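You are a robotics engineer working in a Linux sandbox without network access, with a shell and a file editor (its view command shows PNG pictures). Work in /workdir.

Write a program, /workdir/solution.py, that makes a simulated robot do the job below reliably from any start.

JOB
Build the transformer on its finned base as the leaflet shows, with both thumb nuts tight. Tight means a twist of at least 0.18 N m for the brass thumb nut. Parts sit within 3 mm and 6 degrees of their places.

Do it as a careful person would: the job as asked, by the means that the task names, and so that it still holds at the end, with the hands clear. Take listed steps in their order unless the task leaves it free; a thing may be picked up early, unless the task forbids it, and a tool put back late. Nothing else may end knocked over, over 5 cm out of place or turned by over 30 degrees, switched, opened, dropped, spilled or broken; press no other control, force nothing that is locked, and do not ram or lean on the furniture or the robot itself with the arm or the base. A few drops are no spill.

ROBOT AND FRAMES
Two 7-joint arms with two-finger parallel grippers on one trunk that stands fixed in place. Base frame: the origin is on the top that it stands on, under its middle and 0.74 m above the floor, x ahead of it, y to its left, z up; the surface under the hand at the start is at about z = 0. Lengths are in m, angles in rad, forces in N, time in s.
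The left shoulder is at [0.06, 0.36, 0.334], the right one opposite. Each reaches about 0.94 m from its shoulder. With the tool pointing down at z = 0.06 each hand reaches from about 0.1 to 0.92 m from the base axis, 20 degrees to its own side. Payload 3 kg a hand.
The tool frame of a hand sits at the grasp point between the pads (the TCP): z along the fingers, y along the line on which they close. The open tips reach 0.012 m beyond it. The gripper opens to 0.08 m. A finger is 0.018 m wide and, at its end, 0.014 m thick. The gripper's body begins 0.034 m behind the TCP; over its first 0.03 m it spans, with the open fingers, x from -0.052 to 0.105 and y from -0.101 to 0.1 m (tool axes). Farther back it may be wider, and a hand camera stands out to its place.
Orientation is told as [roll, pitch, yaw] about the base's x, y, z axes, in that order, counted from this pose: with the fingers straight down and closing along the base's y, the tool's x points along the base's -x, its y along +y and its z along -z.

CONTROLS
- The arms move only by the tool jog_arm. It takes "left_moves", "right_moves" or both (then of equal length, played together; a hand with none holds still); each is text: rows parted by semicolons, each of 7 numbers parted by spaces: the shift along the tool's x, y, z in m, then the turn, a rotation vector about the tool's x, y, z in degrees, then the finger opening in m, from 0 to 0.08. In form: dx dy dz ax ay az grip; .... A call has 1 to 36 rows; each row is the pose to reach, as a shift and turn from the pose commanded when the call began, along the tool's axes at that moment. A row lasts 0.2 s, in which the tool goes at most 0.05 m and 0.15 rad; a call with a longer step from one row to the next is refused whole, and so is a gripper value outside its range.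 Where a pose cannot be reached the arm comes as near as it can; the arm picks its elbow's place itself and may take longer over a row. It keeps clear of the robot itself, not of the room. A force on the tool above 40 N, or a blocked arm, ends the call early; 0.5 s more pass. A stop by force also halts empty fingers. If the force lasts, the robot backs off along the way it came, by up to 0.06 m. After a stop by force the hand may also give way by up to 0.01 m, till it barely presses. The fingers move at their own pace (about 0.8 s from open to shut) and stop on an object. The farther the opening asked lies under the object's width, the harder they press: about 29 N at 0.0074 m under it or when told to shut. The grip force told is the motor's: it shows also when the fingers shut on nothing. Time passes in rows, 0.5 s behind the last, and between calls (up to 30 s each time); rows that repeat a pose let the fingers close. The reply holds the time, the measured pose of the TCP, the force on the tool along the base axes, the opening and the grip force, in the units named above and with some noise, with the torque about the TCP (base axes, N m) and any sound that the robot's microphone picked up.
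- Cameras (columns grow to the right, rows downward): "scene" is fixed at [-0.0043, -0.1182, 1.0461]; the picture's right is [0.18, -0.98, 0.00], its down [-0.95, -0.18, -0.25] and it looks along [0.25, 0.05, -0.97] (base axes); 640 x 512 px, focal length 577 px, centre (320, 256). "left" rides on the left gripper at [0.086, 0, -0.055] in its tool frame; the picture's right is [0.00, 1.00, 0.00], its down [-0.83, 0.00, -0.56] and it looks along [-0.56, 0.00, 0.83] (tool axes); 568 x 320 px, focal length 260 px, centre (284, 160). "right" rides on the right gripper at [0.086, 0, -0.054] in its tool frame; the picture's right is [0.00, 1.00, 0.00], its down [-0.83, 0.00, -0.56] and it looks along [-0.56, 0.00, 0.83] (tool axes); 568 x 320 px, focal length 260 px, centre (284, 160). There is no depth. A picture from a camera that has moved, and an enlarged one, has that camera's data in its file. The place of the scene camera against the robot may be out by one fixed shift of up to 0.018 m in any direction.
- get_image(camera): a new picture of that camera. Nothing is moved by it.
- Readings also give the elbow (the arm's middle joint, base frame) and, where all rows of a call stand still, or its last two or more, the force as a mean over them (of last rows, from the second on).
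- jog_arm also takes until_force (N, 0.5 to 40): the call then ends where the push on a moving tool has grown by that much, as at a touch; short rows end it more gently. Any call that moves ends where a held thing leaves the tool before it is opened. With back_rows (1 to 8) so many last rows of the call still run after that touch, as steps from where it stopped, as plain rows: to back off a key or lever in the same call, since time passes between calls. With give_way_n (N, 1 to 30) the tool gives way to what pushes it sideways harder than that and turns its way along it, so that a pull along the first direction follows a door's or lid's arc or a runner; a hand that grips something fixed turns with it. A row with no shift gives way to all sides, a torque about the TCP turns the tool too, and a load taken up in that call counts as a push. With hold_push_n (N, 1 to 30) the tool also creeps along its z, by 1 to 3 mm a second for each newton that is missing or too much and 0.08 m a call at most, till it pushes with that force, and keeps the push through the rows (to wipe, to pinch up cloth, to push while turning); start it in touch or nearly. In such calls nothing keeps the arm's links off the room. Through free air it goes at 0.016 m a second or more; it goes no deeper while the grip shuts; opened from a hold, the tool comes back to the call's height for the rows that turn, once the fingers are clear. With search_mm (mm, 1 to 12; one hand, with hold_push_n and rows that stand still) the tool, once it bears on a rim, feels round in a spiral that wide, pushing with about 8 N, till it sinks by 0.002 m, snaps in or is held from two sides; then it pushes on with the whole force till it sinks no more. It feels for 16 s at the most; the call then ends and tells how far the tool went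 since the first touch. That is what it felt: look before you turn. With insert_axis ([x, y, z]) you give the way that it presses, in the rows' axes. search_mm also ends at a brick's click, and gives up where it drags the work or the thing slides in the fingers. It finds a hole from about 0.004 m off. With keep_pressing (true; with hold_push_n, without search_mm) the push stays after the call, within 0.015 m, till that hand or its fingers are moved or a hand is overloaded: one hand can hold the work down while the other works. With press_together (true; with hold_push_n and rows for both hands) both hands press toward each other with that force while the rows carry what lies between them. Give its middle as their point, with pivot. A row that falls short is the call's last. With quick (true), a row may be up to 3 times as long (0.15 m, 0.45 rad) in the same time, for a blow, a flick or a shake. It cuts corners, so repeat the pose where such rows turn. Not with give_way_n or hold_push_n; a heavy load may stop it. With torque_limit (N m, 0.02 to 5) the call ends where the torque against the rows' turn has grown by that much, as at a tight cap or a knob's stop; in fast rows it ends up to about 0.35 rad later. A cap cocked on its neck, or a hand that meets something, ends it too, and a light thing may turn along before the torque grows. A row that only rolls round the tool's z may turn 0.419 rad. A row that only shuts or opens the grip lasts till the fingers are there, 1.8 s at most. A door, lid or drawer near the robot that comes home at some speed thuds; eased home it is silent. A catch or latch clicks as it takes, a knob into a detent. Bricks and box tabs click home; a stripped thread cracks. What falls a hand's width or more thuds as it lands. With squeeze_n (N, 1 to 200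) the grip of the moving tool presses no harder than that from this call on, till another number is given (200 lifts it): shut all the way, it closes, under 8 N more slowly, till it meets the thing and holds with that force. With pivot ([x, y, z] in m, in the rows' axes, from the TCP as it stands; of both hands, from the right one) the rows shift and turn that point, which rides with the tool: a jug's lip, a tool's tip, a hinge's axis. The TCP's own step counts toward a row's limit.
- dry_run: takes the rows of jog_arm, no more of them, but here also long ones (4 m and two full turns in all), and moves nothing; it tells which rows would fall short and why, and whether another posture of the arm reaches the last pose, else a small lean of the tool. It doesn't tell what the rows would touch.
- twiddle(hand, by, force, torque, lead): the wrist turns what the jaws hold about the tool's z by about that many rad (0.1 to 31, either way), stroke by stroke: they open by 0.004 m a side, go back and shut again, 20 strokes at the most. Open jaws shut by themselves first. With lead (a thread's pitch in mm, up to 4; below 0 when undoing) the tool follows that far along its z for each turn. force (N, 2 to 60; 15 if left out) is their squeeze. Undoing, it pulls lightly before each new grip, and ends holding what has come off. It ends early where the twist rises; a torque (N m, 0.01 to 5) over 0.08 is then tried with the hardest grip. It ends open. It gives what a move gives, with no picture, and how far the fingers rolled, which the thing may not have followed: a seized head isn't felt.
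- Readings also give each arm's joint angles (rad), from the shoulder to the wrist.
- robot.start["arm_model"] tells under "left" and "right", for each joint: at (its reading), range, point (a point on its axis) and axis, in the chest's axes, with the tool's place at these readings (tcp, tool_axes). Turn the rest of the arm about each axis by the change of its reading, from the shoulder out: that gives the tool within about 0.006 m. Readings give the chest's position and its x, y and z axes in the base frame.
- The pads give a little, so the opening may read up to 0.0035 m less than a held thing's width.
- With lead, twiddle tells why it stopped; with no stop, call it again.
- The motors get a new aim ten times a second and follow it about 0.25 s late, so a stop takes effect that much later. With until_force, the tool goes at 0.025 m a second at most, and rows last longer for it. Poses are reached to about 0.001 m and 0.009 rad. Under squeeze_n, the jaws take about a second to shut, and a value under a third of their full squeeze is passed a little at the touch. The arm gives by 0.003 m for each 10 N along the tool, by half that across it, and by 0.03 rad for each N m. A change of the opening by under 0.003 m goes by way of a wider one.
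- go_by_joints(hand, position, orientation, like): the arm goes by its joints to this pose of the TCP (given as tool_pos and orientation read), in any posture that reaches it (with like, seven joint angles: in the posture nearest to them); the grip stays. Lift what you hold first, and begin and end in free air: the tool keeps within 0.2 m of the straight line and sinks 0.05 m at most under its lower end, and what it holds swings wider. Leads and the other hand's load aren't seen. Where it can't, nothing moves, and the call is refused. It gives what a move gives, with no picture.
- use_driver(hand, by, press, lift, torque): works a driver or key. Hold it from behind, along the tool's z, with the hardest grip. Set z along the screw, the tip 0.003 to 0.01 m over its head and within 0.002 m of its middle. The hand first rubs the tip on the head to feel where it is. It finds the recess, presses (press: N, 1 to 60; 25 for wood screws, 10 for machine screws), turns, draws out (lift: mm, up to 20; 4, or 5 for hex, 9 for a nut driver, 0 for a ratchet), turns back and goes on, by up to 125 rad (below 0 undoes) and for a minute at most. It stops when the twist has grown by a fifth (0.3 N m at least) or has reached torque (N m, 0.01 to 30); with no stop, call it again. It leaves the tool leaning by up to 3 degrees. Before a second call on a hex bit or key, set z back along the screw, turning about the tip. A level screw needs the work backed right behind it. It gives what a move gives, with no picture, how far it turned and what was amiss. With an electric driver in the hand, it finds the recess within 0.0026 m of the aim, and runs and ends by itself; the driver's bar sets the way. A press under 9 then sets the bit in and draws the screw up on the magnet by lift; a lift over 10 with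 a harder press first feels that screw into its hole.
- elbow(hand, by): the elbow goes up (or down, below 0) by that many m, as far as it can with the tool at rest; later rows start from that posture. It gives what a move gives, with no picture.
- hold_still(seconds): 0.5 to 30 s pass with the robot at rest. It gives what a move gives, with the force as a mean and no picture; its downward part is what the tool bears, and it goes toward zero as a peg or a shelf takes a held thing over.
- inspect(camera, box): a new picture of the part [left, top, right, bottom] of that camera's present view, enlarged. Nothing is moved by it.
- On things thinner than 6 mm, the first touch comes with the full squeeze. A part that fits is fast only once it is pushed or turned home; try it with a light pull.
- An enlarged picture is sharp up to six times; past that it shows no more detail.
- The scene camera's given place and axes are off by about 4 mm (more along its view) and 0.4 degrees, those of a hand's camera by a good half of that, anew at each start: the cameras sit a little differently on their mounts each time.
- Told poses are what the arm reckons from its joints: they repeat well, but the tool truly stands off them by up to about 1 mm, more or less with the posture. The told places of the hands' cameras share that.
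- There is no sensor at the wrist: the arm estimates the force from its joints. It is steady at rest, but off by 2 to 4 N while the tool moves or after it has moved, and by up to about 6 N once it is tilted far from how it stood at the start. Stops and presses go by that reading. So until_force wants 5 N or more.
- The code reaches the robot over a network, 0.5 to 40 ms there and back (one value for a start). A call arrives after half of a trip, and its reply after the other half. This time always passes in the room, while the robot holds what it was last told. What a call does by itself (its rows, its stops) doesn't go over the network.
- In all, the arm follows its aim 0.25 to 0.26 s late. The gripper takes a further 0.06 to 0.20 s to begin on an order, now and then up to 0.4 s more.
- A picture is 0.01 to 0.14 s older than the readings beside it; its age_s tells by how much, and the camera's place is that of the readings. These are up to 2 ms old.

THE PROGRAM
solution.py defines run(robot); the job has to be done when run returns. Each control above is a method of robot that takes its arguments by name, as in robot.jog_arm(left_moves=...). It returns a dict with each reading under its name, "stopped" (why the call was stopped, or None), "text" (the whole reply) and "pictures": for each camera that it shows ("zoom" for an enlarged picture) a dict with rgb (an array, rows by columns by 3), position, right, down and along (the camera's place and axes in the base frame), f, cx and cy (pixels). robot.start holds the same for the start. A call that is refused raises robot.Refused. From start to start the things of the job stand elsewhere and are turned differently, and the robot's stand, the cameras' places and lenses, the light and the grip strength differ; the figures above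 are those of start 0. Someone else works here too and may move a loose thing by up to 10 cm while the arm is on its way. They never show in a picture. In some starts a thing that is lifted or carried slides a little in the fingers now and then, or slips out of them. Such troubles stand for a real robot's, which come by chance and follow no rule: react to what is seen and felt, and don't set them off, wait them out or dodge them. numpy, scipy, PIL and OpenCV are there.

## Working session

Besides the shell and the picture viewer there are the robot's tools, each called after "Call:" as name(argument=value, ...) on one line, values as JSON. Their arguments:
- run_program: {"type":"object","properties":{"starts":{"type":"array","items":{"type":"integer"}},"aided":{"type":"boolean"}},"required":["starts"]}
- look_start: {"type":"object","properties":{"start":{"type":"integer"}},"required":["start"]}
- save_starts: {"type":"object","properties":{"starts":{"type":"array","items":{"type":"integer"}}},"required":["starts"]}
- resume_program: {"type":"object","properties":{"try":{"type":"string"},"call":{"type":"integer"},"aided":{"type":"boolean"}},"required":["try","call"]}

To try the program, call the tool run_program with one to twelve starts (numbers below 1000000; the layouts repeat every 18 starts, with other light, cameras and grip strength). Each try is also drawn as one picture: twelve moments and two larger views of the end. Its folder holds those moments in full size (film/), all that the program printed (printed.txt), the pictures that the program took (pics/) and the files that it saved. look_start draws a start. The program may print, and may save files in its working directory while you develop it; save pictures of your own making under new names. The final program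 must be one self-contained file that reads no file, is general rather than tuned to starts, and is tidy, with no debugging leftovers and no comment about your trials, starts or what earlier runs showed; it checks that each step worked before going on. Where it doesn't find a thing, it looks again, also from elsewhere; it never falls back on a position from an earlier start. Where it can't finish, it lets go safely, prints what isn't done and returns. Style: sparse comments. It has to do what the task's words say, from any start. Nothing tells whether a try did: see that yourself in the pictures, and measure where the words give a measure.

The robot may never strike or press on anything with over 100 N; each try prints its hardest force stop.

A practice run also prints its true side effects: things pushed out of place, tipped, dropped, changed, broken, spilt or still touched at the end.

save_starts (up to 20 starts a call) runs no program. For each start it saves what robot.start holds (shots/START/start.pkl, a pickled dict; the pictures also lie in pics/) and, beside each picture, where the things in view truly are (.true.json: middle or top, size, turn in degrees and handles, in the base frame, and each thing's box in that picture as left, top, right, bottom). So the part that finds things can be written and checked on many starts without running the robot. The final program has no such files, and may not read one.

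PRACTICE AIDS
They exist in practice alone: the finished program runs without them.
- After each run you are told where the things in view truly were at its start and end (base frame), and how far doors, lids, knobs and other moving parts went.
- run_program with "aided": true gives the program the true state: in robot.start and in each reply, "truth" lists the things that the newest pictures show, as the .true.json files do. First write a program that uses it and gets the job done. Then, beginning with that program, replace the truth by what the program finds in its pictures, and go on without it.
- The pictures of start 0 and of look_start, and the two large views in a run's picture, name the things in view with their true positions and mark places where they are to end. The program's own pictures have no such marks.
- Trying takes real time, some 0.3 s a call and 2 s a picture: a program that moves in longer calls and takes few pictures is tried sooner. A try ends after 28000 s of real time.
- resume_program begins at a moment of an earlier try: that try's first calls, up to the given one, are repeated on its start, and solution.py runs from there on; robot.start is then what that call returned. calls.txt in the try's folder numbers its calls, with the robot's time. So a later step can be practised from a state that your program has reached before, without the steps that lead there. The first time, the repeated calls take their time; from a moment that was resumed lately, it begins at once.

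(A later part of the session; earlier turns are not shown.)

```bash
cd /workdir && cat src/e_cell.py src/f_plan.py
```

```text
# ---------------------------------------------------------------- what is known of the work place

STOCK = {BASE: 1, YELLOW: 1, BLUE: 1, BAR: 1, CORE: 2, NUT: 2}
# side, the camera's x, y and z, the tool's yaw and pitch
STATIONS = [('left', .25, .2, .48, 0, .25), ('left', .27, .2, .48, 0, .7), ('right', .27, -.2, .48, 0, .7),
            ('right', .27, -.22, .48, 0, .25), ('right', .22, -.05, .42, .6, .9), ('right', .3, -.5, .45, -.5, .75),
            ('right', .45, -.4, .45, .4, .35), ('left', .22, .08, .42, -.6, .9), ('left', .3, .5, .45, .5, .75),
            ('left', .45, .5, .45, -.4, .35), ('left', .35, 0, .45, -1.2, .6)]


class Thing:
    def __init__(self, shape, T):
        self.shape, self.T = shape, T

    @property
    def middle(self):
        return apply(self.T, self.shape.middle)

    @property
    def corners(self):
        return apply(self.T, self.shape.corners)


def camera_pose(point, distance, yaw, pitch):
    """The tool's pose that has its camera look at a point from a distance."""
    T = tool_pose((0, 0, 0), yaw, pitch)
    return shift(*(point - apply(T, CAMERA_AT + distance * CAMERA_AXES[:, 2]))) @ T


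def hand_gap(T, opening, boxes):
    balls = hand_balls(opening)
    return (box_distance(apply(T, balls[:, :3]), boxes) - balls[:, 3]).min()


class Cell:
    def __init__(self, robot):
        self.robot = robot
        self.lens = {side: (*picture['rgb'].shape[1::-1], picture['f']) for side, picture in robot.start['pictures'].items()}
        self.arms = [Arm(self, side) for side in ('left', 'right')]
        self.leaflet, self.things, self.built = None, [], {}
        self.heading = EYE[:3, 0]

    def known(self, shape):
        return [thing for thing in self.things if thing.shape is shape]

    def missing(self, shape):
        others = [*self.built.values(), *(arm.load for arm in self.arms if arm.load)]
        return STOCK[shape] - sum(thing.shape is shape for thing in self.things + others)

    @property
    def base(self):
        return self.known(BASE)[0]

    def standing(self, without=None):
        bases = [base for base in self.known(BASE) if base is not without]
        stack = [Thing(part.shape, base.T @ part.T) for base in bases for part in self.built.values() if part is not without]
        return [thing for thing in self.things if thing is not without] + stack

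    def riders(self, shape):
        return [b for part in self.built.values() for b in part.shape.boxes(part.T)] if shape is BASE else []

    def furniture(self):
        if self.leaflet is None:
            return [box(EYE, (.33, -.35, 0), (1, .55, LEAFLET_HEIGHT)), box(EYE, (.68, -2, 0), (2, 2, 2))]
        rear = max(apply(self.leaflet, (LEAFLET_DEPTH, s * LEAFLET_WIDTH / 2, 0))[0] for s in (-1, 1))
        return leaflet_boxes(self.leaflet) + [box(EYE, (max(.66, rear), -2, 0), (2, 2, 2))]

    def obstacles(self, without=None):
        return self.furniture() + [b for thing in self.standing(without)
                                   for b in (BASE.boxes(thing.T) if thing.shape is BASE else [thing.shape.hull(thing.T)])]

    def screens(self, without=None):
        return POST + [b for thing in self.standing(without) for b in thing.shape.boxes(thing.T)]

    # ---- looking

    def look(self, arm, points=None):
        view = arm.view(points)
        view.load = [] if arm.load is None else arm.load.shape.boxes(view.holder @ arm.in_hand)
        boxes = POST[:2] + view.load + ([] if self.leaflet is None else leaflet_boxes(self.leaflet))
        boxes += [box(shift(*a.kin.shoulder[:2]), (-.15, -.098, 0), (.05, .098, .02)) for a in self.arms]
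        balls = [a.kin.balls(a.q, NOTHING if a is arm else a.carried()) for a in self.arms]
        view.hidden = hidden_mask(view, boxes, (np.vstack([c[0] for c, _ in balls]), np.concatenate([r for _, r in balls])))
        view.colours = colour_masks(view)
        return view

    def observe(self, arm, view=None):
        """Forgets things that are no longer where they were, and looks for those that are missing."""
        view = self.look(arm) if view is None else view
        for thing in list(self.things):
            own = thing.shape.boxes(thing.T)[:1 if thing.shape is BASE else None]
            shown = (draw(np.zeros(view.hidden.shape, np.uint8), view, own) > 0) & ~view.hidden
            area = np.prod(np.sort(thing.shape.size)[:2]) * view.pixels_per_m(thing.middle) ** 2
            if view.inside(view.project(thing.middle)) and shown.sum() > .3 * area and view.colours['any'][shown].mean() < .45:
                self.things.remove(thing)
        for shape in STOCK:
            for spot in spots(view, shape, self.explained(view))[:4] if self.missing(shape) > 0 else []:
                if self.missing(shape) > 0:
                    close = self.look(arm, spot + SIGNS * (.015 + shape.size.max() / 2))
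                    close.hidden |= self.explained(close)
                    T = recognise(close, shape, spot, self.screens() + close.load, self.riders(shape))
                    if T is not None and box_distance(apply(T, shape.middle), self.obstacles() + POST) > .003:
                        self.things.append(Thing(shape, T))
                        self.put(self.things[-1], shape.grounded(T))

    def put(self, thing, T):
        """Notes a thing's pose. The base looks the same both ways round, so it keeps the heading that it had."""
        if thing.shape is BASE:
            thing.T = level(BASE, T) @ spin(z=PI * (T[:3, 0] @ self.heading < 0))
            self.heading = thing.T[:3, 0]
        else:
            thing.T = thing.shape.grounded(level(thing.shape, T))

    def explained(self, view, without=None):
        boxes = [(T, half + .002) for thing in self.standing(without) for T, half in thing.shape.boxes(thing.T)]
        return draw(np.zeros(view.hidden.shape, np.uint8), view, boxes) > 0

    def survey(self, wanted=tuple(STOCK)):
        views = []
        stations = STATIONS + STATIONS[:4]
        busy = [arm.side for arm in self.arms if arm.busy]
        if self.leaflet is not None and len(busy) == 1:
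            stations = sorted(STATIONS[:4], key=lambda s: s[0] != busy[0]) + stations[4:]
        for side, x, y, z, yaw, pitch in stations:
            if self.leaflet is not None and not any(self.missing(shape) > 0 for shape in wanted):
                return
            arm = next(arm for arm in self.arms if arm.side == side)
            if not arm.gets_to(camera_pose(np.array([x, y, z]), 0, yaw, pitch)):
                continue
            if self.leaflet is None:
                views.append(self.look(arm))
                self.leaflet = find_leaflet(views)
            if self.leaflet is not None:
                self.observe(arm)

    def refit(self, arm, thing, view=None, reach=.004, changes=(EYE,)):
        """Measures a known thing anew, which may have moved in one of some ways; one that has gone is looked for."""
        view = self.look(arm, thing.corners) if view is None else view
        best, most = None, .5
        for change in changes:
            guess = thing.shape.grounded(thing.T @ change)
            T, share, _ = fit([view], thing.shape, guess, lying(guess), self.screens(thing) + view.load, reach, self.riders(thing.shape))
            if share > most:
                best, most = T, share
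            if most > .75:
                break
        if best is None:
            self.things.remove(thing)
            self.observe(arm)
            raise Trouble(f'the {thing.shape.name} is not where it was')
        self.put(thing, best)

    def identify(self, arm, thing):
        """Makes sure from close by that a thing lies the way that it was thought to."""
        view = self.look(arm, thing.middle + SIGNS * (.015 + thing.shape.size.max() / 2))
        view.hidden |= self.explained(view, thing)
        T = recognise(view, thing.shape, thing.middle, self.screens(thing))
        if T is not None and not same_pose(thing.shape, T, thing.T, .01, .15):
            self.put(thing, thing.shape.grounded(T))
            return False
        self.refit(arm, thing, view, .008)
        return True

    def face_base(self, arm, yaw, pitch, aside=0.0):
        """Turns the hand's camera on the base from about some side, if the arm can do that."""
        heading = np.arctan2(*(self.base.middle - arm.kin.shoulder)[1::-1])
        for spare in (0, -.3, .3, -.6, .6):
            T = camera_pose(apply(self.base.T, (0, 0, PLATE_TOP)), .24, heading / 2 + yaw + spare, pitch) @ shift(y=aside)
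            if hand_gap(T, OPEN, self.obstacles()) > .025 and arm.gets_to(T):
                return True
        return False

    def calibrate(self, arm):
        """Finds how the hand's camera sits on its mount, from several views of the base."""
        base = self.base
        sides = ((-1.6, 0, .05), (-.8, .5, -.07), (0, 0, 0), (.8, .5, .07), (1.6, 0, -.05))
        views = [self.look(arm, base.corners + SIGNS * .015) for side in sides if self.face_base(arm, *side)]
        screens, riders, mount = self.screens(base), self.riders(BASE), arm.mount
        seen = (recognise(view, BASE, apply(base.T, (0, 0, PLATE_TOP)), screens, riders) for view in views[::-1])
        T = next((T for T in seen if T is not None), None) if len(views) > 2 else None
        for reach in (.01, .003, .003) if T is not None else ():
            T, share, change = fit(views, BASE, T, block_diag(lying(T), play(.003, .006)), screens, reach, riders)
            mount = mount @ change
            for view in views:
                view.camera = view.holder @ mount
        if T is None or share < .6:
            self.things.remove(base)
            raise Trouble('the base was not made out')
        arm.mount, arm.calibrated = mount, True
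        self.put(base, T)


# ---------------------------------------------------------------- planning

class Step:
    """A part, its seat on the base, the height at which it first meets its guide, and the grasp that suits the seat."""

    def __init__(self, name, shape, bottom, entry, height, offset=0.0, pitch=0.0, x=0.0, rest=0):
        self.name, self.shape, self.entry = name, shape, entry
        self.seat = shift(x, 0, bottom) @ shape.rests[rest]
        self.seats = [self.seat @ S for S in shape.symmetries if S[2, 2] > 0]
        self.grasp = inv(self.seat) @ tool_pose((x - offset, 0, bottom + height), 0, pitch)
        self.high = STUD_TOP + .03 - bottom


COIL_SEAT, BAR_SEAT = PLATE_TOP + YOKE, PLATE_TOP + 2 * CORE_HEIGHT
STEPS = [Step('lower core', CORE, PLATE_TOP, .0067, .032, .002, -.21),
         Step('yellow coil', YELLOW, COIL_SEAT, .0226, .0145, .0135),
         Step('blue coil', BLUE, COIL_SEAT + .017, .0056, .023),
         Step('upper core', CORE, PLATE_TOP + CORE_HEIGHT, .0214, .034, rest=1),
         Step('clamp bar', BAR, BAR_SEAT, .018, .0145),
         Step('first nut', NUT, BAR_SEAT + .01, .008, .015, x=STUDS[0]),
         Step('second nut', NUT, BAR_SEAT + .01, .008, .015, x=STUDS[1])]


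def span(shape, G):
    return np.abs(G[:3, 1]) @ shape.size if not (shape.round and abs(G[2, 1]) < .5) else shape.size[0]


def back(T, distance):
    return T @ shift(z=-distance)


def tip_height(T, opening):
    return apply(T, SIGNS * [.009, opening / 2 + .012, .012])[:, 2].min()


def headroom(T, opening):
    """How far the hand is above the table; its body has to keep farther off than the fingertips."""
    balls = hand_balls(opening)
    return min(tip_height(T, opening), (apply(T, balls[:, :3])[:, 2] - balls[:, 3] - .003 * (balls[:, 2] < -.03)).min())


def side_grasps(thing):
    """Poses of the tool, in the thing's frame, that have the pads flat on two opposite faces, each with its awkwardness."""
    shape, R = thing.shape, thing.T[:3, :3]
    if not shape.round:
        lines = list(R.T)
    elif abs(R[2, 2]) > .99:
        lines = [R @ [np.cos(a), np.sin(a), 0] for a in np.arange(6) * PI / 6]
    else:
        lines = [R[:, 2], unit(np.cross(R[:, 2], UP))]
    for y in [s * line for line in lines for s in (1, -1) if abs(line[2]) < .45]:
        z = unit(y[2] * y - UP)
        centre = pose(np.c_[np.cross(y, z), y, z], thing.middle)
        width = span(shape, inv(thing.T) @ centre)
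        length, _, top = np.abs(apply(inv(centre) @ thing.T, shape.points)).max(0)
        offsets = [0, -.005, .005] + ([] if length < .018 else [.011 - length, length - .011])
        for offset in offsets if width < .067 else []:
            for pitch in (0, -.25, -.45, -.6, .3, .55, .75, .9, 1.05):
                T = centre @ shift(offset, 0, .01 - top) @ spin(y=pitch)
                rise = max(0, .0025 - headroom(T, width + .012))
                if tip_height(T, width) + rise < thing.corners[:, 2].max() - .006:
                    yield inv(thing.T) @ shift(z=rise) @ T, abs(offset) * 12 + abs(pitch) * .3 + rise * 25


def turns(step, thing):
    """Rotations that set the thing the way up that the step needs or, from upside down, halfway there."""
    ups = np.unique(np.round([(thing.T @ S)[:3, :3] @ step.seat[2, :3] for S in step.shape.symmetries], 5), axis=0)
    highest = ups[:, 2].max()
    if highest < -.8:
        ups = [s * axis for axis in thing.T[:3, :2].T for s in (1, -1)]
    return [righting(up) for up in ups if up[2] > highest - .3]


def release_pose(thing, G, rotation):
    """How to let go of a thing so that it settles turned by a rotation: the cost, its pose then, and its pose at rest."""
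    shape, angle = thing.shape, np.linalg.norm(rotation)
    leans = np.arange(0, 1.3, .05)
    poses = [shape.grounded(pose(turn(unit(rotation) * (angle - lean))) @ shift(*-thing.middle) @ thing.T) for lean in leans]
    heights = np.array([apply(T, shape.balance)[2] for T in poses])
    toppling = max(.1, leans[np.argmax(np.diff(heights, append=0) < 0)])
    options = []
    for lean, T in zip(leans[leans < min(.82 * toppling, angle) + .01], poses):
        drop = max(0, .002 - headroom(T @ G, span(shape, G) + .014))
        options.append(((.7 * lean + 35 * drop) / toppling + 10 * heights[0], lean, shift(z=drop) @ T))
    cost, _, T = min(options)
    return cost, T, poses[0]


class Grasp:
    """An arm, the tool's pose in a thing's frame, the opening, and how far behind it the approach begins."""

    def __init__(self, arm, thing, G, opening, run_up, merit):
        self.arm, self.thing, self.G, self.opening, self.run_up, self.merit = arm, thing, G, opening, run_up, merit
        self.rest = thing.T     # where the thing settles, if it is let go in this grasp
        self.place = None       # the grasp as it is where the thing is to be laid down first
        self.slide = None       # how the thing is to be drawn over the table instead

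    def path(self):
        T = self.thing.T @ self.G
        onward = [] if self.slide is None else [shift(*self.slide / 2) @ T, shift(*self.slide) @ T]
        return [back(T, self.run_up), back(T, self.run_up / 2), T, *onward]


def stays_clear(thing, shifts, boxes, gap):
    """Whether a thing that is shifted in some ways keeps a gap from all boxes, or at least the gap that it has."""
    points = apply(thing.T, np.vstack([thing.shape.points, thing.shape.edges[::5, :3]]))
    return box_distance(points + shifts[:, None], boxes).min() > min(gap, box_distance(points, boxes).min() - .001)


class Planner:
    def __init__(self, cell):
        self.cell, self.tried, self.least_ease = cell, [], 0.0

    def try_grasp(self, arm, thing, G, boxes, width=None):
        T, width = thing.T @ G, width or span(thing.shape, G)
        if headroom(T, width + .012) < .0015:
            return None
        if any(who is arm and np.abs((T - other) * [1, 1, 1, 15]).max() < .15 for who, other in self.tried):
            return None
        for spare in (.024, .012):
            opening = min(OPEN, width + spare)
            gap = min(hand_gap(back(T, d), opening, boxes + POST) for d in (0, .015, .03, .05))
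            if gap > .003:
                break
        else:
            return None
        if hand_gap(T, opening, thing.shape.boxes(thing.T)) < .002:
            return None
        if not stays_clear(thing, .006 * UP - np.arange(.01, .07, .01)[:, None] * T[:3, 2], boxes + POST, .002):
            return None
        for run_up in (.14, .1, .06):
            grasp = Grasp(arm, thing, G, opening, run_up, min(gap, .015) * 40 + run_up * 3 + spare * 10)
            if hand_gap(back(T, run_up), OPEN, boxes + POST) > .008:
                ease = arm.postures(grasp.path(), boxes)[1].max(initial=0)
                if ease > self.least_ease:
                    grasp.merit += ease
                    return grasp
        return None

    def seat_path(self, step, seat, in_hand):
        T = self.cell.base.T @ seat @ inv(in_hand)
        path = [shift(z=step.high) @ T, shift(z=step.high / 2) @ T, T]
        return path + [T @ spin(z=a) for a in np.arange(.5, 2.1, .5)] if step.shape.round else path

    def best_seat(self, arm, step, in_hand):
        """The best of the seat's equal turns for this arm, with its ease."""
        boxes = self.cell.furniture() + POST + [t.shape.hull(t.T) for t in self.cell.things if t.shape is not BASE]
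        best = (None, 0)
        for seat in step.seats:
            path = self.seat_path(step, seat, in_hand)
            gap = min(hand_gap(T, .06, boxes) for T in path)
            ease = arm.postures(path, boxes)[1] if gap > .004 else []
            if len(ease) and ease.max() * min(gap / .02, 1) > best[1]:
                best = (seat, ease.max() * min(gap / .02, 1))
        return best

    def direct_grasps(self, step, thing, boxes, seat_ease):
        for S in step.shape.symmetries:
            G = S @ step.grasp
            if (thing.T @ S)[2, :3] @ step.seat[2, :3] > .65 and abs((thing.T @ G)[2, 1]) < .25:
                for arm, ease in seat_ease.items():
                    grasp = self.try_grasp(arm, thing, G, boxes) if ease else None
                    if grasp:
                        grasp.merit += ease + .25 * arm.busy
                        yield grasp

    def room(self, thing, points):
        feet = [box(shift(*arm.kin.shoulder[:2]), (-.1, -.1, 0), (.1, .1, .3)) for arm in self.cell.arms]
        return box_distance(points, self.cell.obstacles(thing) + POST + feet) - np.linalg.norm(thing.shape.size) / 2

    def free_places(self, thing):
        """Level poses on open table, the roomiest and nearest first."""
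        grid = np.array([(x, y, .01) for x in np.arange(.2, .53, .04) for y in np.arange(-.45, .46, .05)])
        room = self.room(thing, grid)
        merit = np.minimum(room, .1) * 6 - np.linalg.norm(grid - thing.middle, axis=1) * .3 - np.linalg.norm(grid - [.34, 0, 0], axis=1) * .5
        return [flat(*grid[i, :2], yaw) for i in np.argsort(-merit)[:14] if room[i] > .015 for yaw in np.arange(8) * PI / 4]

    def transfers(self, thing, rotations, boxes, count):
        """The best grasps with which the thing can be laid down turned, each with its poses when let go and at rest."""
        options = []
        for G, awkward in side_grasps(thing):
            cost, release, rest = min((release_pose(thing, G, r) for r in rotations), key=lambda o: o[0])
            if cost < 3.5:
                options.append((awkward + cost, G, release, rest))
        found = []
        for cost, G, release, rest in sorted(options, key=lambda o: o[0]):
            for grasp in filter(None, (self.try_grasp(arm, thing, G, boxes) for arm in self.cell.arms)):
                grasp.merit += .15 * grasp.arm.busy - 1.5 * cost
                found.append((grasp, release, rest))
            if len(found) >= count:
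                break
        return sorted(found, key=lambda f: -f[0].merit)

    def prospect(self, step, thing, boxes, seat_ease):
        """The merit of the best way to go on with a thing that has been laid somewhere, or None."""
        rotations = turns(step, thing)
        if np.linalg.norm(rotations[0]) < .1:
            onward = self.direct_grasps(step, thing, boxes, seat_ease)
        else:
            onward = [grasp for grasp, _, _ in self.transfers(thing, rotations, boxes, 1)]
        return max((grasp.merit for grasp in onward), default=None)

    def best_place(self, step, grasp, release, rest, boxes, seat_ease):
        shape, options = grasp.thing.shape, []
        for T in self.free_places(grasp.thing):
            there = self.try_grasp(grasp.arm, Thing(shape, T @ release), grasp.G, boxes)
            merit = there and self.prospect(step, Thing(shape, T @ rest), boxes, seat_ease)
            if merit is not None:
                there.merit, there.rest = there.merit + merit, T @ rest
                options.append(there)
            if len(options) > 4:
                break
        return max(options, key=lambda g: g.merit, default=None)

    def relay(self, step, thing, seat_ease):
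        """A grasp for laying the thing down elsewhere, turned the right way up if that can be done."""
        boxes = self.cell.obstacles(thing)
        for rotations in (turns(step, thing), [np.zeros(3)]):
            for grasp, release, rest in self.transfers(thing, rotations, boxes, 12)[:6]:
                grasp.place = self.best_place(step, grasp, release, rest, boxes, seat_ease)
                if grasp.place:
                    return grasp
        return None

    def pinches(self, thing, boxes):
        """Grasps that meet the thing askew: enough to draw it over the table, not to carry it."""
        own, found = thing.shape.boxes(thing.T), []
        for G, awkward in side_grasps(thing):
            for skew in (-.8, -.55, -.3, .3, .55, .8):
                T = pose(turn([0, 0, skew]) @ (thing.T @ G)[:3, :3], (thing.T @ G)[:3, 3])
                widths = (w for w in np.arange(span(thing.shape, G), .069, .003) if hand_gap(T, w + .002, own) > 0)
                width = next(widths, None)
                for arm in self.cell.arms if width else ():
                    grasp = self.try_grasp(arm, thing, inv(thing.T) @ T, boxes, width)
                    if grasp:
                        grasp.merit -= awkward + .5 * abs(skew)
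                        found.append(grasp)
        return sorted(found, key=lambda grasp: -grasp.merit)

    def draw_out(self, step, thing, seat_ease):
        """A pinch with a slide that brings the thing to where it can be grasped."""
        boxes = self.cell.obstacles(thing)
        slides = np.array([(d * np.cos(a), d * np.sin(a), 0) for a in np.arange(16) * PI / 8 for d in (.04, .07, .1, .14)])
        ends, shares = thing.middle + slides, np.linspace(.1, 1, 10)[:, None]
        merit = np.minimum(self.room(thing, ends), .06) * 6 - np.linalg.norm(ends - [.32, 0, 0], axis=1) - np.linalg.norm(slides, axis=1) * .5
        slides = [s for s in slides[np.argsort(-merit)] if stays_clear(thing, shares * s, boxes + POST, .012)][:10]
        pinches = self.pinches(thing, boxes)[:12]
        for slide in slides if pinches else ():
            there = Thing(thing.shape, shift(*slide) @ thing.T)
            if self.prospect(step, there, boxes, seat_ease) is None and not self.transfers(there, [np.zeros(3)], boxes, 1):
                continue
            for grasp in pinches:
                grasp.slide, T = slide, thing.T @ grasp.G
                sweep = [shift(*s) @ T for s in shares * slide] + [back(there.T @ grasp.G, d) for d in (.02, .04, .06)]
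                if (min(hand_gap(P, grasp.opening, boxes + POST) for P in sweep) > .003
                        and grasp.arm.postures(grasp.path() + sweep[-1:], boxes)[1].max(initial=0) > self.least_ease):
                    return grasp
        return None

    def spare_place(self, arm):
        """Where the held thing can be laid down the way up that it was taken."""
        thing, self.least_ease = arm.load, 0.0
        rest = thing.shape.grounded(shift(*-thing.middle) @ thing.T)
        for drop in (0, .005, .015):
            for T in self.free_places(thing):
                place = self.try_grasp(arm, Thing(thing.shape, shift(z=drop) @ T @ rest), inv(arm.in_hand), self.cell.obstacles())
                if place:
                    place.rest = T @ rest
                    return place
        raise Trouble(f'no room to lay the {thing.shape.name} down')

    def plan(self, step):
        """The next grasp for a step. Going by way of another place is better than straining the arm."""
        cell = self.cell
        seat_ease = {arm: self.best_seat(arm, step, inv(step.grasp))[1] for arm in cell.arms}
        if not any(seat_ease.values()):
            raise Trouble('its seat is out of reach')
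        things = sorted(cell.known(step.shape), key=lambda thing: np.linalg.norm(turns(step, thing)[0]) + len(turns(step, thing)) // 4)
        for self.least_ease in (.4, .15, 0.0):
            direct = [grasp for thing in things for grasp in self.direct_grasps(step, thing, cell.obstacles(thing), seat_ease)]
            if direct:
                return max(direct, key=lambda grasp: grasp.merit)
            for way in (self.relay, self.draw_out):
                for thing in things:
                    grasp = way(step, thing, seat_ease)
                    if grasp:
                        return grasp
        self.tried.clear()
        raise Trouble('no way to take hold of it')
```

```bash
cd /workdir && cat src/g_job.py
```

```text
# ---------------------------------------------------------------- the job

TIGHT = 0.18
LOOSE_GAP, OVERRUN = 0.0006, 0.0004
# The pads slide on the knurl before the base turns on the table: lightly squeezed, they only bring the nut home.
FULL_SQUEEZE, LIGHT_SQUEEZE, TIGHTENING_SQUEEZE = 200, 13, 29
DESCENT = THREAD / (2 * PI)


def between_pads(shape, in_hand, G):
    """Where a part comes to lie when the pads close on it: squared up and in the middle."""
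    x, _, z = apply(in_hand, shape.middle)
    T = inv(G)
    return shift(*([x, 0, z] - apply(T, shape.middle))) @ T


def plateau(readings, count=8):
    return np.convolve(readings, np.ones(count) / count, 'valid').max() if len(readings) >= count else 0.0


class Builder:
    def __init__(self, robot):
        self.cell = Cell(robot)
        self.planner = Planner(self.cell)

    # ---- taking and laying down

    def reach_for(self, grasp):
        """Brings the open hand round the thing, unless that turns out to lie otherwise than planned."""
        cell, arm, thing, G = self.cell, grasp.arm, grasp.thing, grasp.G
        self.planner.tried.append((arm, thing.T @ G))
        arm.go(grasp.path())
        arm.grip = grasp.opening
        cell.observe(arm)
        if thing not in cell.things or not cell.identify(arm, thing):
            return False
        if hand_gap(thing.T @ G, grasp.opening, cell.obstacles(thing)) < 0:
            return False
        arm.move(back(thing.T @ G, .035))
        cell.refit(arm, thing)
        arm.move(back(thing.T @ G, .018), .01)
        arm.feel_to(thing.T @ G)
        return True

    def pick(self, grasp):
        arm = grasp.arm
        self.grab(arm, grasp.thing, grasp.G)
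        self.cell.things.remove(grasp.thing)
        arm.expect_free(arm.jog(shift(z=.006) @ back(arm.T, grasp.run_up - .006), .02))
        self.planner.tried.clear()
        self.check_load(arm)
        if grasp.place:
            self.lay_down(grasp.place)

    def drag(self, grasp):
        arm, thing = grasp.arm, grasp.thing
        arm.set_grip(0, squeeze_n=LIGHT_SQUEEZE)
        if arm.width < .004:
            raise Trouble(f'the {thing.shape.name} is not in the grip')
        before = arm.T
        arm.jog(shift(*grasp.slide + .001 * UP) @ arm.T, .005, until_force=10)
        thing.T = shift(*(arm.T - before)[:2, 3]) @ thing.T
        arm.set_grip(grasp.opening)
        arm.jog(shift(z=.01) @ back(arm.T, .06), .02)
        self.cell.identify(arm, thing)

    def grab(self, arm, thing, G):
        in_hand = inv(arm.T) @ thing.T
        arm.set_grip(0, squeeze_n=FULL_SQUEEZE)
        if not -.005 < arm.width - span(thing.shape, G) < .002:
            raise Trouble(f'the {thing.shape.name} is not in the grip')
        arm.load, arm.in_hand = thing, between_pads(thing.shape, in_hand, G)

    def check_load(self, arm, view=None):
        """Measures how the held part sits between the pads."""
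        shape = arm.load.shape
        if view is None:
            view = self.cell.look(arm, apply(arm.T @ arm.in_hand, shape.corners + SIGNS * .006))
        best = (None, 0)
        for slide, swing in ((0, 0), (.004, 0), (0, .15), (0, -.15), (.008, 0), (.004, .3), (.004, -.3)):
            guess = view.holder @ shift(z=slide) @ spin(y=swing) @ arm.in_hand
            stiffness = play(.002, (.05, .05, .001)) if shape.round else play(.002, (.008, .09, .008), arm.in_hand)
            T, share, _ = fit([view], shape, guess, stiffness, [(B, half + .001) for B, half in self.cell.screens()])
            if share > best[1]:
                best = (T, share)
            if best[1] > .7:
                break
        if best[1] < .5 or arm.width < .004:
            raise Trouble(f'the {shape.name} is not seen in the grip')
        arm.in_hand = inv(view.holder) @ best[0]

    def let_go(self, arm):
        arm.load = None
        arm.set_grip(arm.width + .014)

    def lay_down(self, place):
        cell, arm, thing = self.cell, place.arm, place.arm.load
        T = place.thing.T @ place.G
        arm.go([shift(z=.012) @ back(T, d) for d in (place.run_up, place.run_up / 2)] + [T])
        try:
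            self.check_load(arm)
        except Trouble:
            if arm.width < .004:
                raise
        T = shift(z=.012) @ place.thing.T @ inv(arm.in_hand)
        arm.move(shift(z=max(0, .008 - headroom(T, arm.width))) @ T)
        depth = min(apply(arm.T @ arm.in_hand, thing.shape.points)[:, 2].min() + .002, headroom(arm.T, arm.width + .014) - .002)
        arm.jog(shift(z=-depth) @ arm.T, .002, until_force=6)
        thing.T = place.rest
        self.let_go(arm)
        cell.things.append(thing)
        arm.jog(shift(z=.01) @ back(arm.T, place.run_up), .02)
        cell.identify(arm, thing)

    # ---- seating

    def sight(self, arm, seat):
        """How far the held part's corners are from their seat, by one picture that shows both."""
        cell, corners = self.cell, arm.load.shape.corners
        view = cell.look(arm, np.vstack([apply(cell.base.T, BASE.corners * [1, 1, 0] + PLATE_TOP * UP),
                                         apply(arm.T @ arm.in_hand, corners)]))
        cell.refit(arm, cell.base, view)
        self.check_load(arm, view)
        return apply(view.holder @ arm.in_hand, corners) - apply(cell.base.T @ seat, corners)

    def line_up(self, arm, seat, height):
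        for attempt in range(4):
            arm.move(shift(z=height + .0025 * (3 - attempt)) @ self.cell.base.T @ seat @ inv(arm.in_hand), .015)
            if np.abs(self.sight(arm, seat)[:, :2]).max() < .0009:
                break

    def insert(self, arm, step):
        """Pushes the held part into its seat, and tells where on the base it then is."""
        cell = self.cell
        seat = self.planner.best_seat(arm, step, arm.in_hand)[0]
        if seat is None:
            raise Trouble('the seat is out of reach with this grip')
        arm.go(self.planner.seat_path(step, seat, arm.in_hand))
        cell.observe(arm)
        if not cell.known(BASE):
            raise Trouble('the base has been moved')
        cell.refit(arm, cell.base, reach=.006)
        self.check_load(arm)
        for attempt in range(3):
            self.line_up(arm, seat, step.entry + .003)
            arm.jog(shift(z=step.entry - .006) @ cell.base.T @ seat @ inv(arm.in_hand), .002, until_force=6)
            arm.press(np.clip(arm.squeeze / 3, 7, 12), 4 + int(step.entry / .003), give_way_n=2)
            left = self.sight(arm, seat)[:, 2]
            _p('LEFT', left * 1e3)
            if left.max() < (step.entry - .0007 if step.shape is NUT else min(.002 + .002 * attempt, step.entry - .003)):
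                return shift(z=left.mean() * (step.shape is NUT)) @ seat
            arm.jog(shift(z=step.entry + .008 - left.min()) @ arm.T, .004)
        raise Trouble('it does not go in')

    def set_in(self, arm, step):
        part = Thing(step.shape, self.insert(arm, step))
        self.cell.built[step], arm.load = part, None
        if step.shape is NUT:
            self.stroke(arm, part, min(arm.roll_room()[1], 4))
            arm.move(self.centre_on(arm, step, .001), .01, .002)
        else:
            self.let_go(arm)
            arm.move(shift(z=.05) @ arm.T, .02, .008)

    def locate(self, arm, part, stiffness, rises=(0,)):
        """Where a part truly sits on the base, or None if it is not seen near its seat."""
        cell = self.cell
        view = cell.look(arm, cell.base.corners)
        cell.refit(arm, cell.base, view)
        fits = [fit([view], part.shape, cell.base.T @ shift(z=rise) @ part.T, stiffness, cell.screens(part)) for rise in rises]
        T, share, _ = max(fits, key=lambda f: f[1])
        return inv(cell.base.T) @ T if share > .55 else None

    def find_on_base(self, arm, step):
        """Looks for a part in or over its seat from other sides; one that is not there counts as lost."""
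        cell, part = self.cell, self.cell.built[step]
        for yaw in (0, -1.2, 1.2):
            if cell.face_base(arm, yaw, .35):
                T = self.locate(arm, part, play(.004, .2), np.linspace(0, step.entry, 4) + step.seat[2, 3] - part.T[2, 3])
                _p('FOUND', None if T is None else _show(inv(step.seat) @ T))
                if T is not None:
                    return T
        del cell.built[step]
        raise Trouble('it is not in its place')

    def retake(self, arm, step, T):
        """Lifts a part that sits badly off the base again."""
        cell = self.cell
        thing = Thing(step.shape, cell.base.T @ T)
        grasps = [S @ step.grasp for S in step.shape.symmetries if (T @ S)[2, :3] @ step.seat[2, :3] > .8]
        G = next((G for G in grasps if arm.posture([shift(z=step.high) @ thing.T @ G, thing.T @ G]) is not None), None)
        if G is None:
            raise Trouble('it sits badly and is out of reach')
        arm.go([shift(z=step.high) @ thing.T @ G, thing.T @ G])
        arm.grip = span(step.shape, G) + .016
        arm.move(back(thing.T @ G, .025))
        arm.feel_to(thing.T @ G)
        self.grab(arm, thing, G)
        del cell.built[step]
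        arm.expect_free(arm.jog(shift(z=step.high) @ arm.T, .005, give_way_n=2))

    def verify(self, step):
        arm, part = self.nearest_arm(), self.cell.built[step]
        T = self.locate(arm, part, play(.003, .05))
        self.withdraw(arm)
        _p('VERIFY', None if T is None else _show(inv(part.T) @ T))
        if T is None or not same_pose(step.shape, T, part.T, .0035, .06):
            T = self.find_on_base(arm, step)
        if not same_pose(step.shape, T, part.T, .0035, .06):
            self.retake(arm, step, T)
            raise Trouble('it did not sit in its place')

    def nearest_arm(self):
        return min(self.cell.arms, key=lambda arm: np.linalg.norm(arm.T[:3, 3] - self.cell.base.middle) + (not arm.calibrated))

    def withdraw(self, arm):
        if arm.T[2, 3] < STUD_TOP + .055:
            arm.move(shift(z=STUD_TOP + .06 - arm.T[2, 3]) @ arm.T, .02, .01)

    # ---- the nuts

    def gauge(self, arm, step):
        """Measures how high a nut stands on its stud."""
        nut = self.cell.built[step]
        T = self.locate(arm, nut, play((.0003, .0003, .0015), (.01, .01, .001)), (0, -.0015))
        if T is None:
            raise Trouble('the nut is not seen on its stud')
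        height = T[2, 3] - step.seat[2, 3]
        _p('NUT', _show(inv(step.seat) @ T))
        nut.T = shift(z=height) @ step.seat
        return height

    def centre_on(self, arm, step, above=0.0):
        point = apply(self.cell.base.T @ self.cell.built[step].T, step.grasp[:3, 3]) + above * UP
        return pose(turn(righting(-arm.T[:3, 2])) @ arm.T[:3, :3], point)

    def hand_at(self, step):
        """An arm with its open hand round a nut that is on its stud."""
        cell, arm, in_hand = self.cell, self.nearest_arm(), inv(step.grasp)
        if np.linalg.norm((self.centre_on(arm, step) - arm.T)[:3, 3]) < .006:
            return arm
        options = {arm: self.planner.best_seat(arm, step, in_hand) for arm in cell.arms if arm.calibrated}
        arm = max(options, key=lambda arm: options[arm][1] * (1 + arm.busy))
        if options[arm][0] is None:
            raise Trouble('the nut is out of reach')
        path = self.planner.seat_path(step, options[arm][0], in_hand)
        arm.go(path)
        if self.locate(arm, cell.built[step], play(.001, .02), (0, -.002)) is None:
            T = self.find_on_base(arm, step)
            if not same_pose(NUT, shift(z=(step.seat - T)[2, 3]) @ T, step.seat, .003, .15):
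                self.retake(arm, step, T)
                raise Trouble('the nut was not on its stud')
            cell.built[step].T = shift(z=(T - step.seat)[2, 3]) @ step.seat
            arm.go(path)
        arm.grip = NUT.size[0] + .02
        self.gauge(arm, step)
        arm.move(self.centre_on(arm, step, .02))
        arm.feel_to(self.centre_on(arm, step))
        return arm

    def stroke(self, arm, nut, angle):
        arm.roll(angle, angle * DESCENT)
        nut.T = shift(z=-angle * DESCENT) @ nut.T
        self.let_go(arm)

    def run_down(self, arm, step, gap):
        """Spins a nut down its stud till it stands so high above the bar; below zero, till the pads slide on it."""
        starts, turned, goal = [], 0.0, np.inf
        for _ in range(80):
            arm.roll(arm.roll_room()[0])
            height = self.gauge(arm, step)
            if goal - turned > 2 * PI:
                starts.append(height + turned * DESCENT)
                goal = (np.median(starts[-3:]) - gap) / DESCENT
            if goal - turned < .3:
                return
            arm.move(self.centre_on(arm, step))
            angle = min(arm.roll_room()[1], goal - turned)
            if angle < .25 or starts[-1] - starts[0] > .004:
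                break
            arm.set_grip(0, squeeze_n=LIGHT_SQUEEZE)
            self.stroke(arm, self.cell.built[step], angle)
            turned += angle
            if goal - turned < .3:
                return
        raise Trouble('the nut does not go down')

    def wring(self, arm, step):
        """Turns a nut that is home till the pads slide on it, and tells the twist that it took."""
        cell = self.cell
        behind, ahead = arm.roll_room()
        arm.roll(max(behind, min(0, ahead - 3.2)) + .3)
        idle = np.mean([arm.roll(-.02) for _ in range(15)])
        if self.gauge(arm, step) > .0025:
            return 0.0
        arm.move(self.centre_on(arm, step))
        arm.set_grip(0, squeeze_n=TIGHTENING_SQUEEZE)
        stud, heading, readings = shift(*step.seat[:3, 3]), cell.heading, []
        dragged = [stud @ spin(z=-a) @ inv(stud) for a in np.arange(0, .3, .04)]
        for _ in range(min(8, int(arm.roll_room()[1] / .27))):
            readings += [arm.roll(.03, .00001) - idle for _ in range(9)]
            cell.refit(arm, cell.base, changes=dragged)
            _p('TWIST', np.array(readings[-9:]), plateau(readings), np.degrees(np.arccos(min(1, heading @ cell.heading))))
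            if plateau(readings[:-9]) >= TIGHT or heading @ cell.heading < np.cos(.12):
                break
        if heading @ cell.heading > np.cos(.05):
            arm.roll(min(1.2, arm.roll_room()[1]))
            cell.refit(arm, cell.base, changes=dragged)
        self.let_go(arm)
        return plateau(readings)

    def run_on(self, step):
        """Leaves a little play under the first nut, which would otherwise lever the bar up."""
        arm = self.hand_at(step)
        self.run_down(arm, step, LOOSE_GAP)
        self.withdraw(arm)

    def tighten(self, step):
        arm = self.hand_at(step)
        for _ in range(3):
            self.run_down(arm, step, -OVERRUN)
            twist = self.wring(arm, step)
            _p('WRUNG', twist)
            if twist >= TIGHT:
                return self.withdraw(arm)
        raise Trouble(f'the twist came to only {twist:.2f} N m')

    # ---- the order of things

    def advance(self, step):
        """Does what is next to bring a part to its seat."""
        cell = self.cell
        arm = next((arm for arm in cell.arms if arm.load), None)
        if arm is not None and same_pose(step.shape, inv(step.grasp), arm.in_hand, .01, .3):
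            return self.set_in(arm, step)
        if arm is not None:
            return self.lay_down(self.planner.spare_place(arm))
        cell.survey((step.shape,))
        if not cell.known(step.shape):
            raise Trouble('it was not found')
        grasp = self.planner.plan(step)
        if not grasp.arm.calibrated:
            cell.calibrate(grasp.arm)
        elif self.reach_for(grasp):
            (self.pick if grasp.slide is None else self.drag)(grasp)

    def recover(self, step, lay_aside):
        """Takes the hands up, and notes what has left them."""
        cell = self.cell
        for arm in cell.arms:
            if arm.load and arm.width < .004:
                arm.load = None
                if cell.known(BASE) and np.linalg.norm((arm.T - cell.base.T @ step.seat)[:2, 3]) < .03:
                    cell.built[step] = Thing(step.shape, step.seat)
            if arm.busy:
                if not arm.load:
                    arm.set_grip(max(arm.width + .012, .04))
                way = UP if arm.load or arm.T[2, 2] < -.97 else unit(.2 * UP - arm.T[:3, 2])
                if arm.T[2, 3] < .16:
                    arm.jog(shift(*way * (.17 - arm.T[2, 3])) @ arm.T, .02)
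                cell.observe(arm)
            if arm.load and lay_aside:
                self.lay_down(self.planner.spare_place(arm))

    def carry_out(self, step, finish):
        cell, troubles, unsettled = self.cell, 0, False
        for _ in range(40):
            try:
                if unsettled:
                    unsettled = False
                    self.recover(step, troubles % 3 == 0)
                if troubles >= 9:
                    break
                cell.survey((BASE,))
                if not cell.known(BASE):
                    raise Trouble('the base was not found')
                if step in cell.built:
                    return finish(step)
                self.advance(step)
            except (Trouble, cell.robot.Refused) as trouble:
                print(f'{step.name}: {trouble}')
                troubles, unsettled = troubles + 1, troubles < 11
        raise Trouble('it took too many tries')

    def start(self):
        arms = self.cell.arms
        arms[0].act('jog_arm', **{arm.side + '_moves': arm.rows(shift(z=.1) @ arm.T, .03) for arm in arms})
        self.cell.survey()

    def tasks(self):
        *stack, first, second = STEPS
        return ([(f'seat the {step.name}', step, self.verify) for step in stack] + [('put on the first nut', first, self.run_on)]
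                + [(f'tighten the {step.name}', step, self.tighten) for step in (second, first)])

    def stand_clear(self):
        for arm in self.cell.arms:
            try:
                if arm.load:
                    self.lay_down(self.planner.spare_place(arm))
                arm.park()
            except (Trouble, self.cell.robot.Refused) as trouble:
                print(f'while standing clear: {trouble}')


def run(robot):
    builder = Builder(robot)
    tasks = builder.tasks()
    try:
        builder.start()
        while tasks:
            builder.carry_out(*tasks[0][1:])
            tasks.pop(0)
        print('The transformer is built and both nuts are tight.')
    except (Trouble, robot.Refused) as trouble:
        print(f'Stopped because {trouble}. Not done: {", ".join(name for name, _, _ in tasks)}.')
    builder.stand_clear()
```

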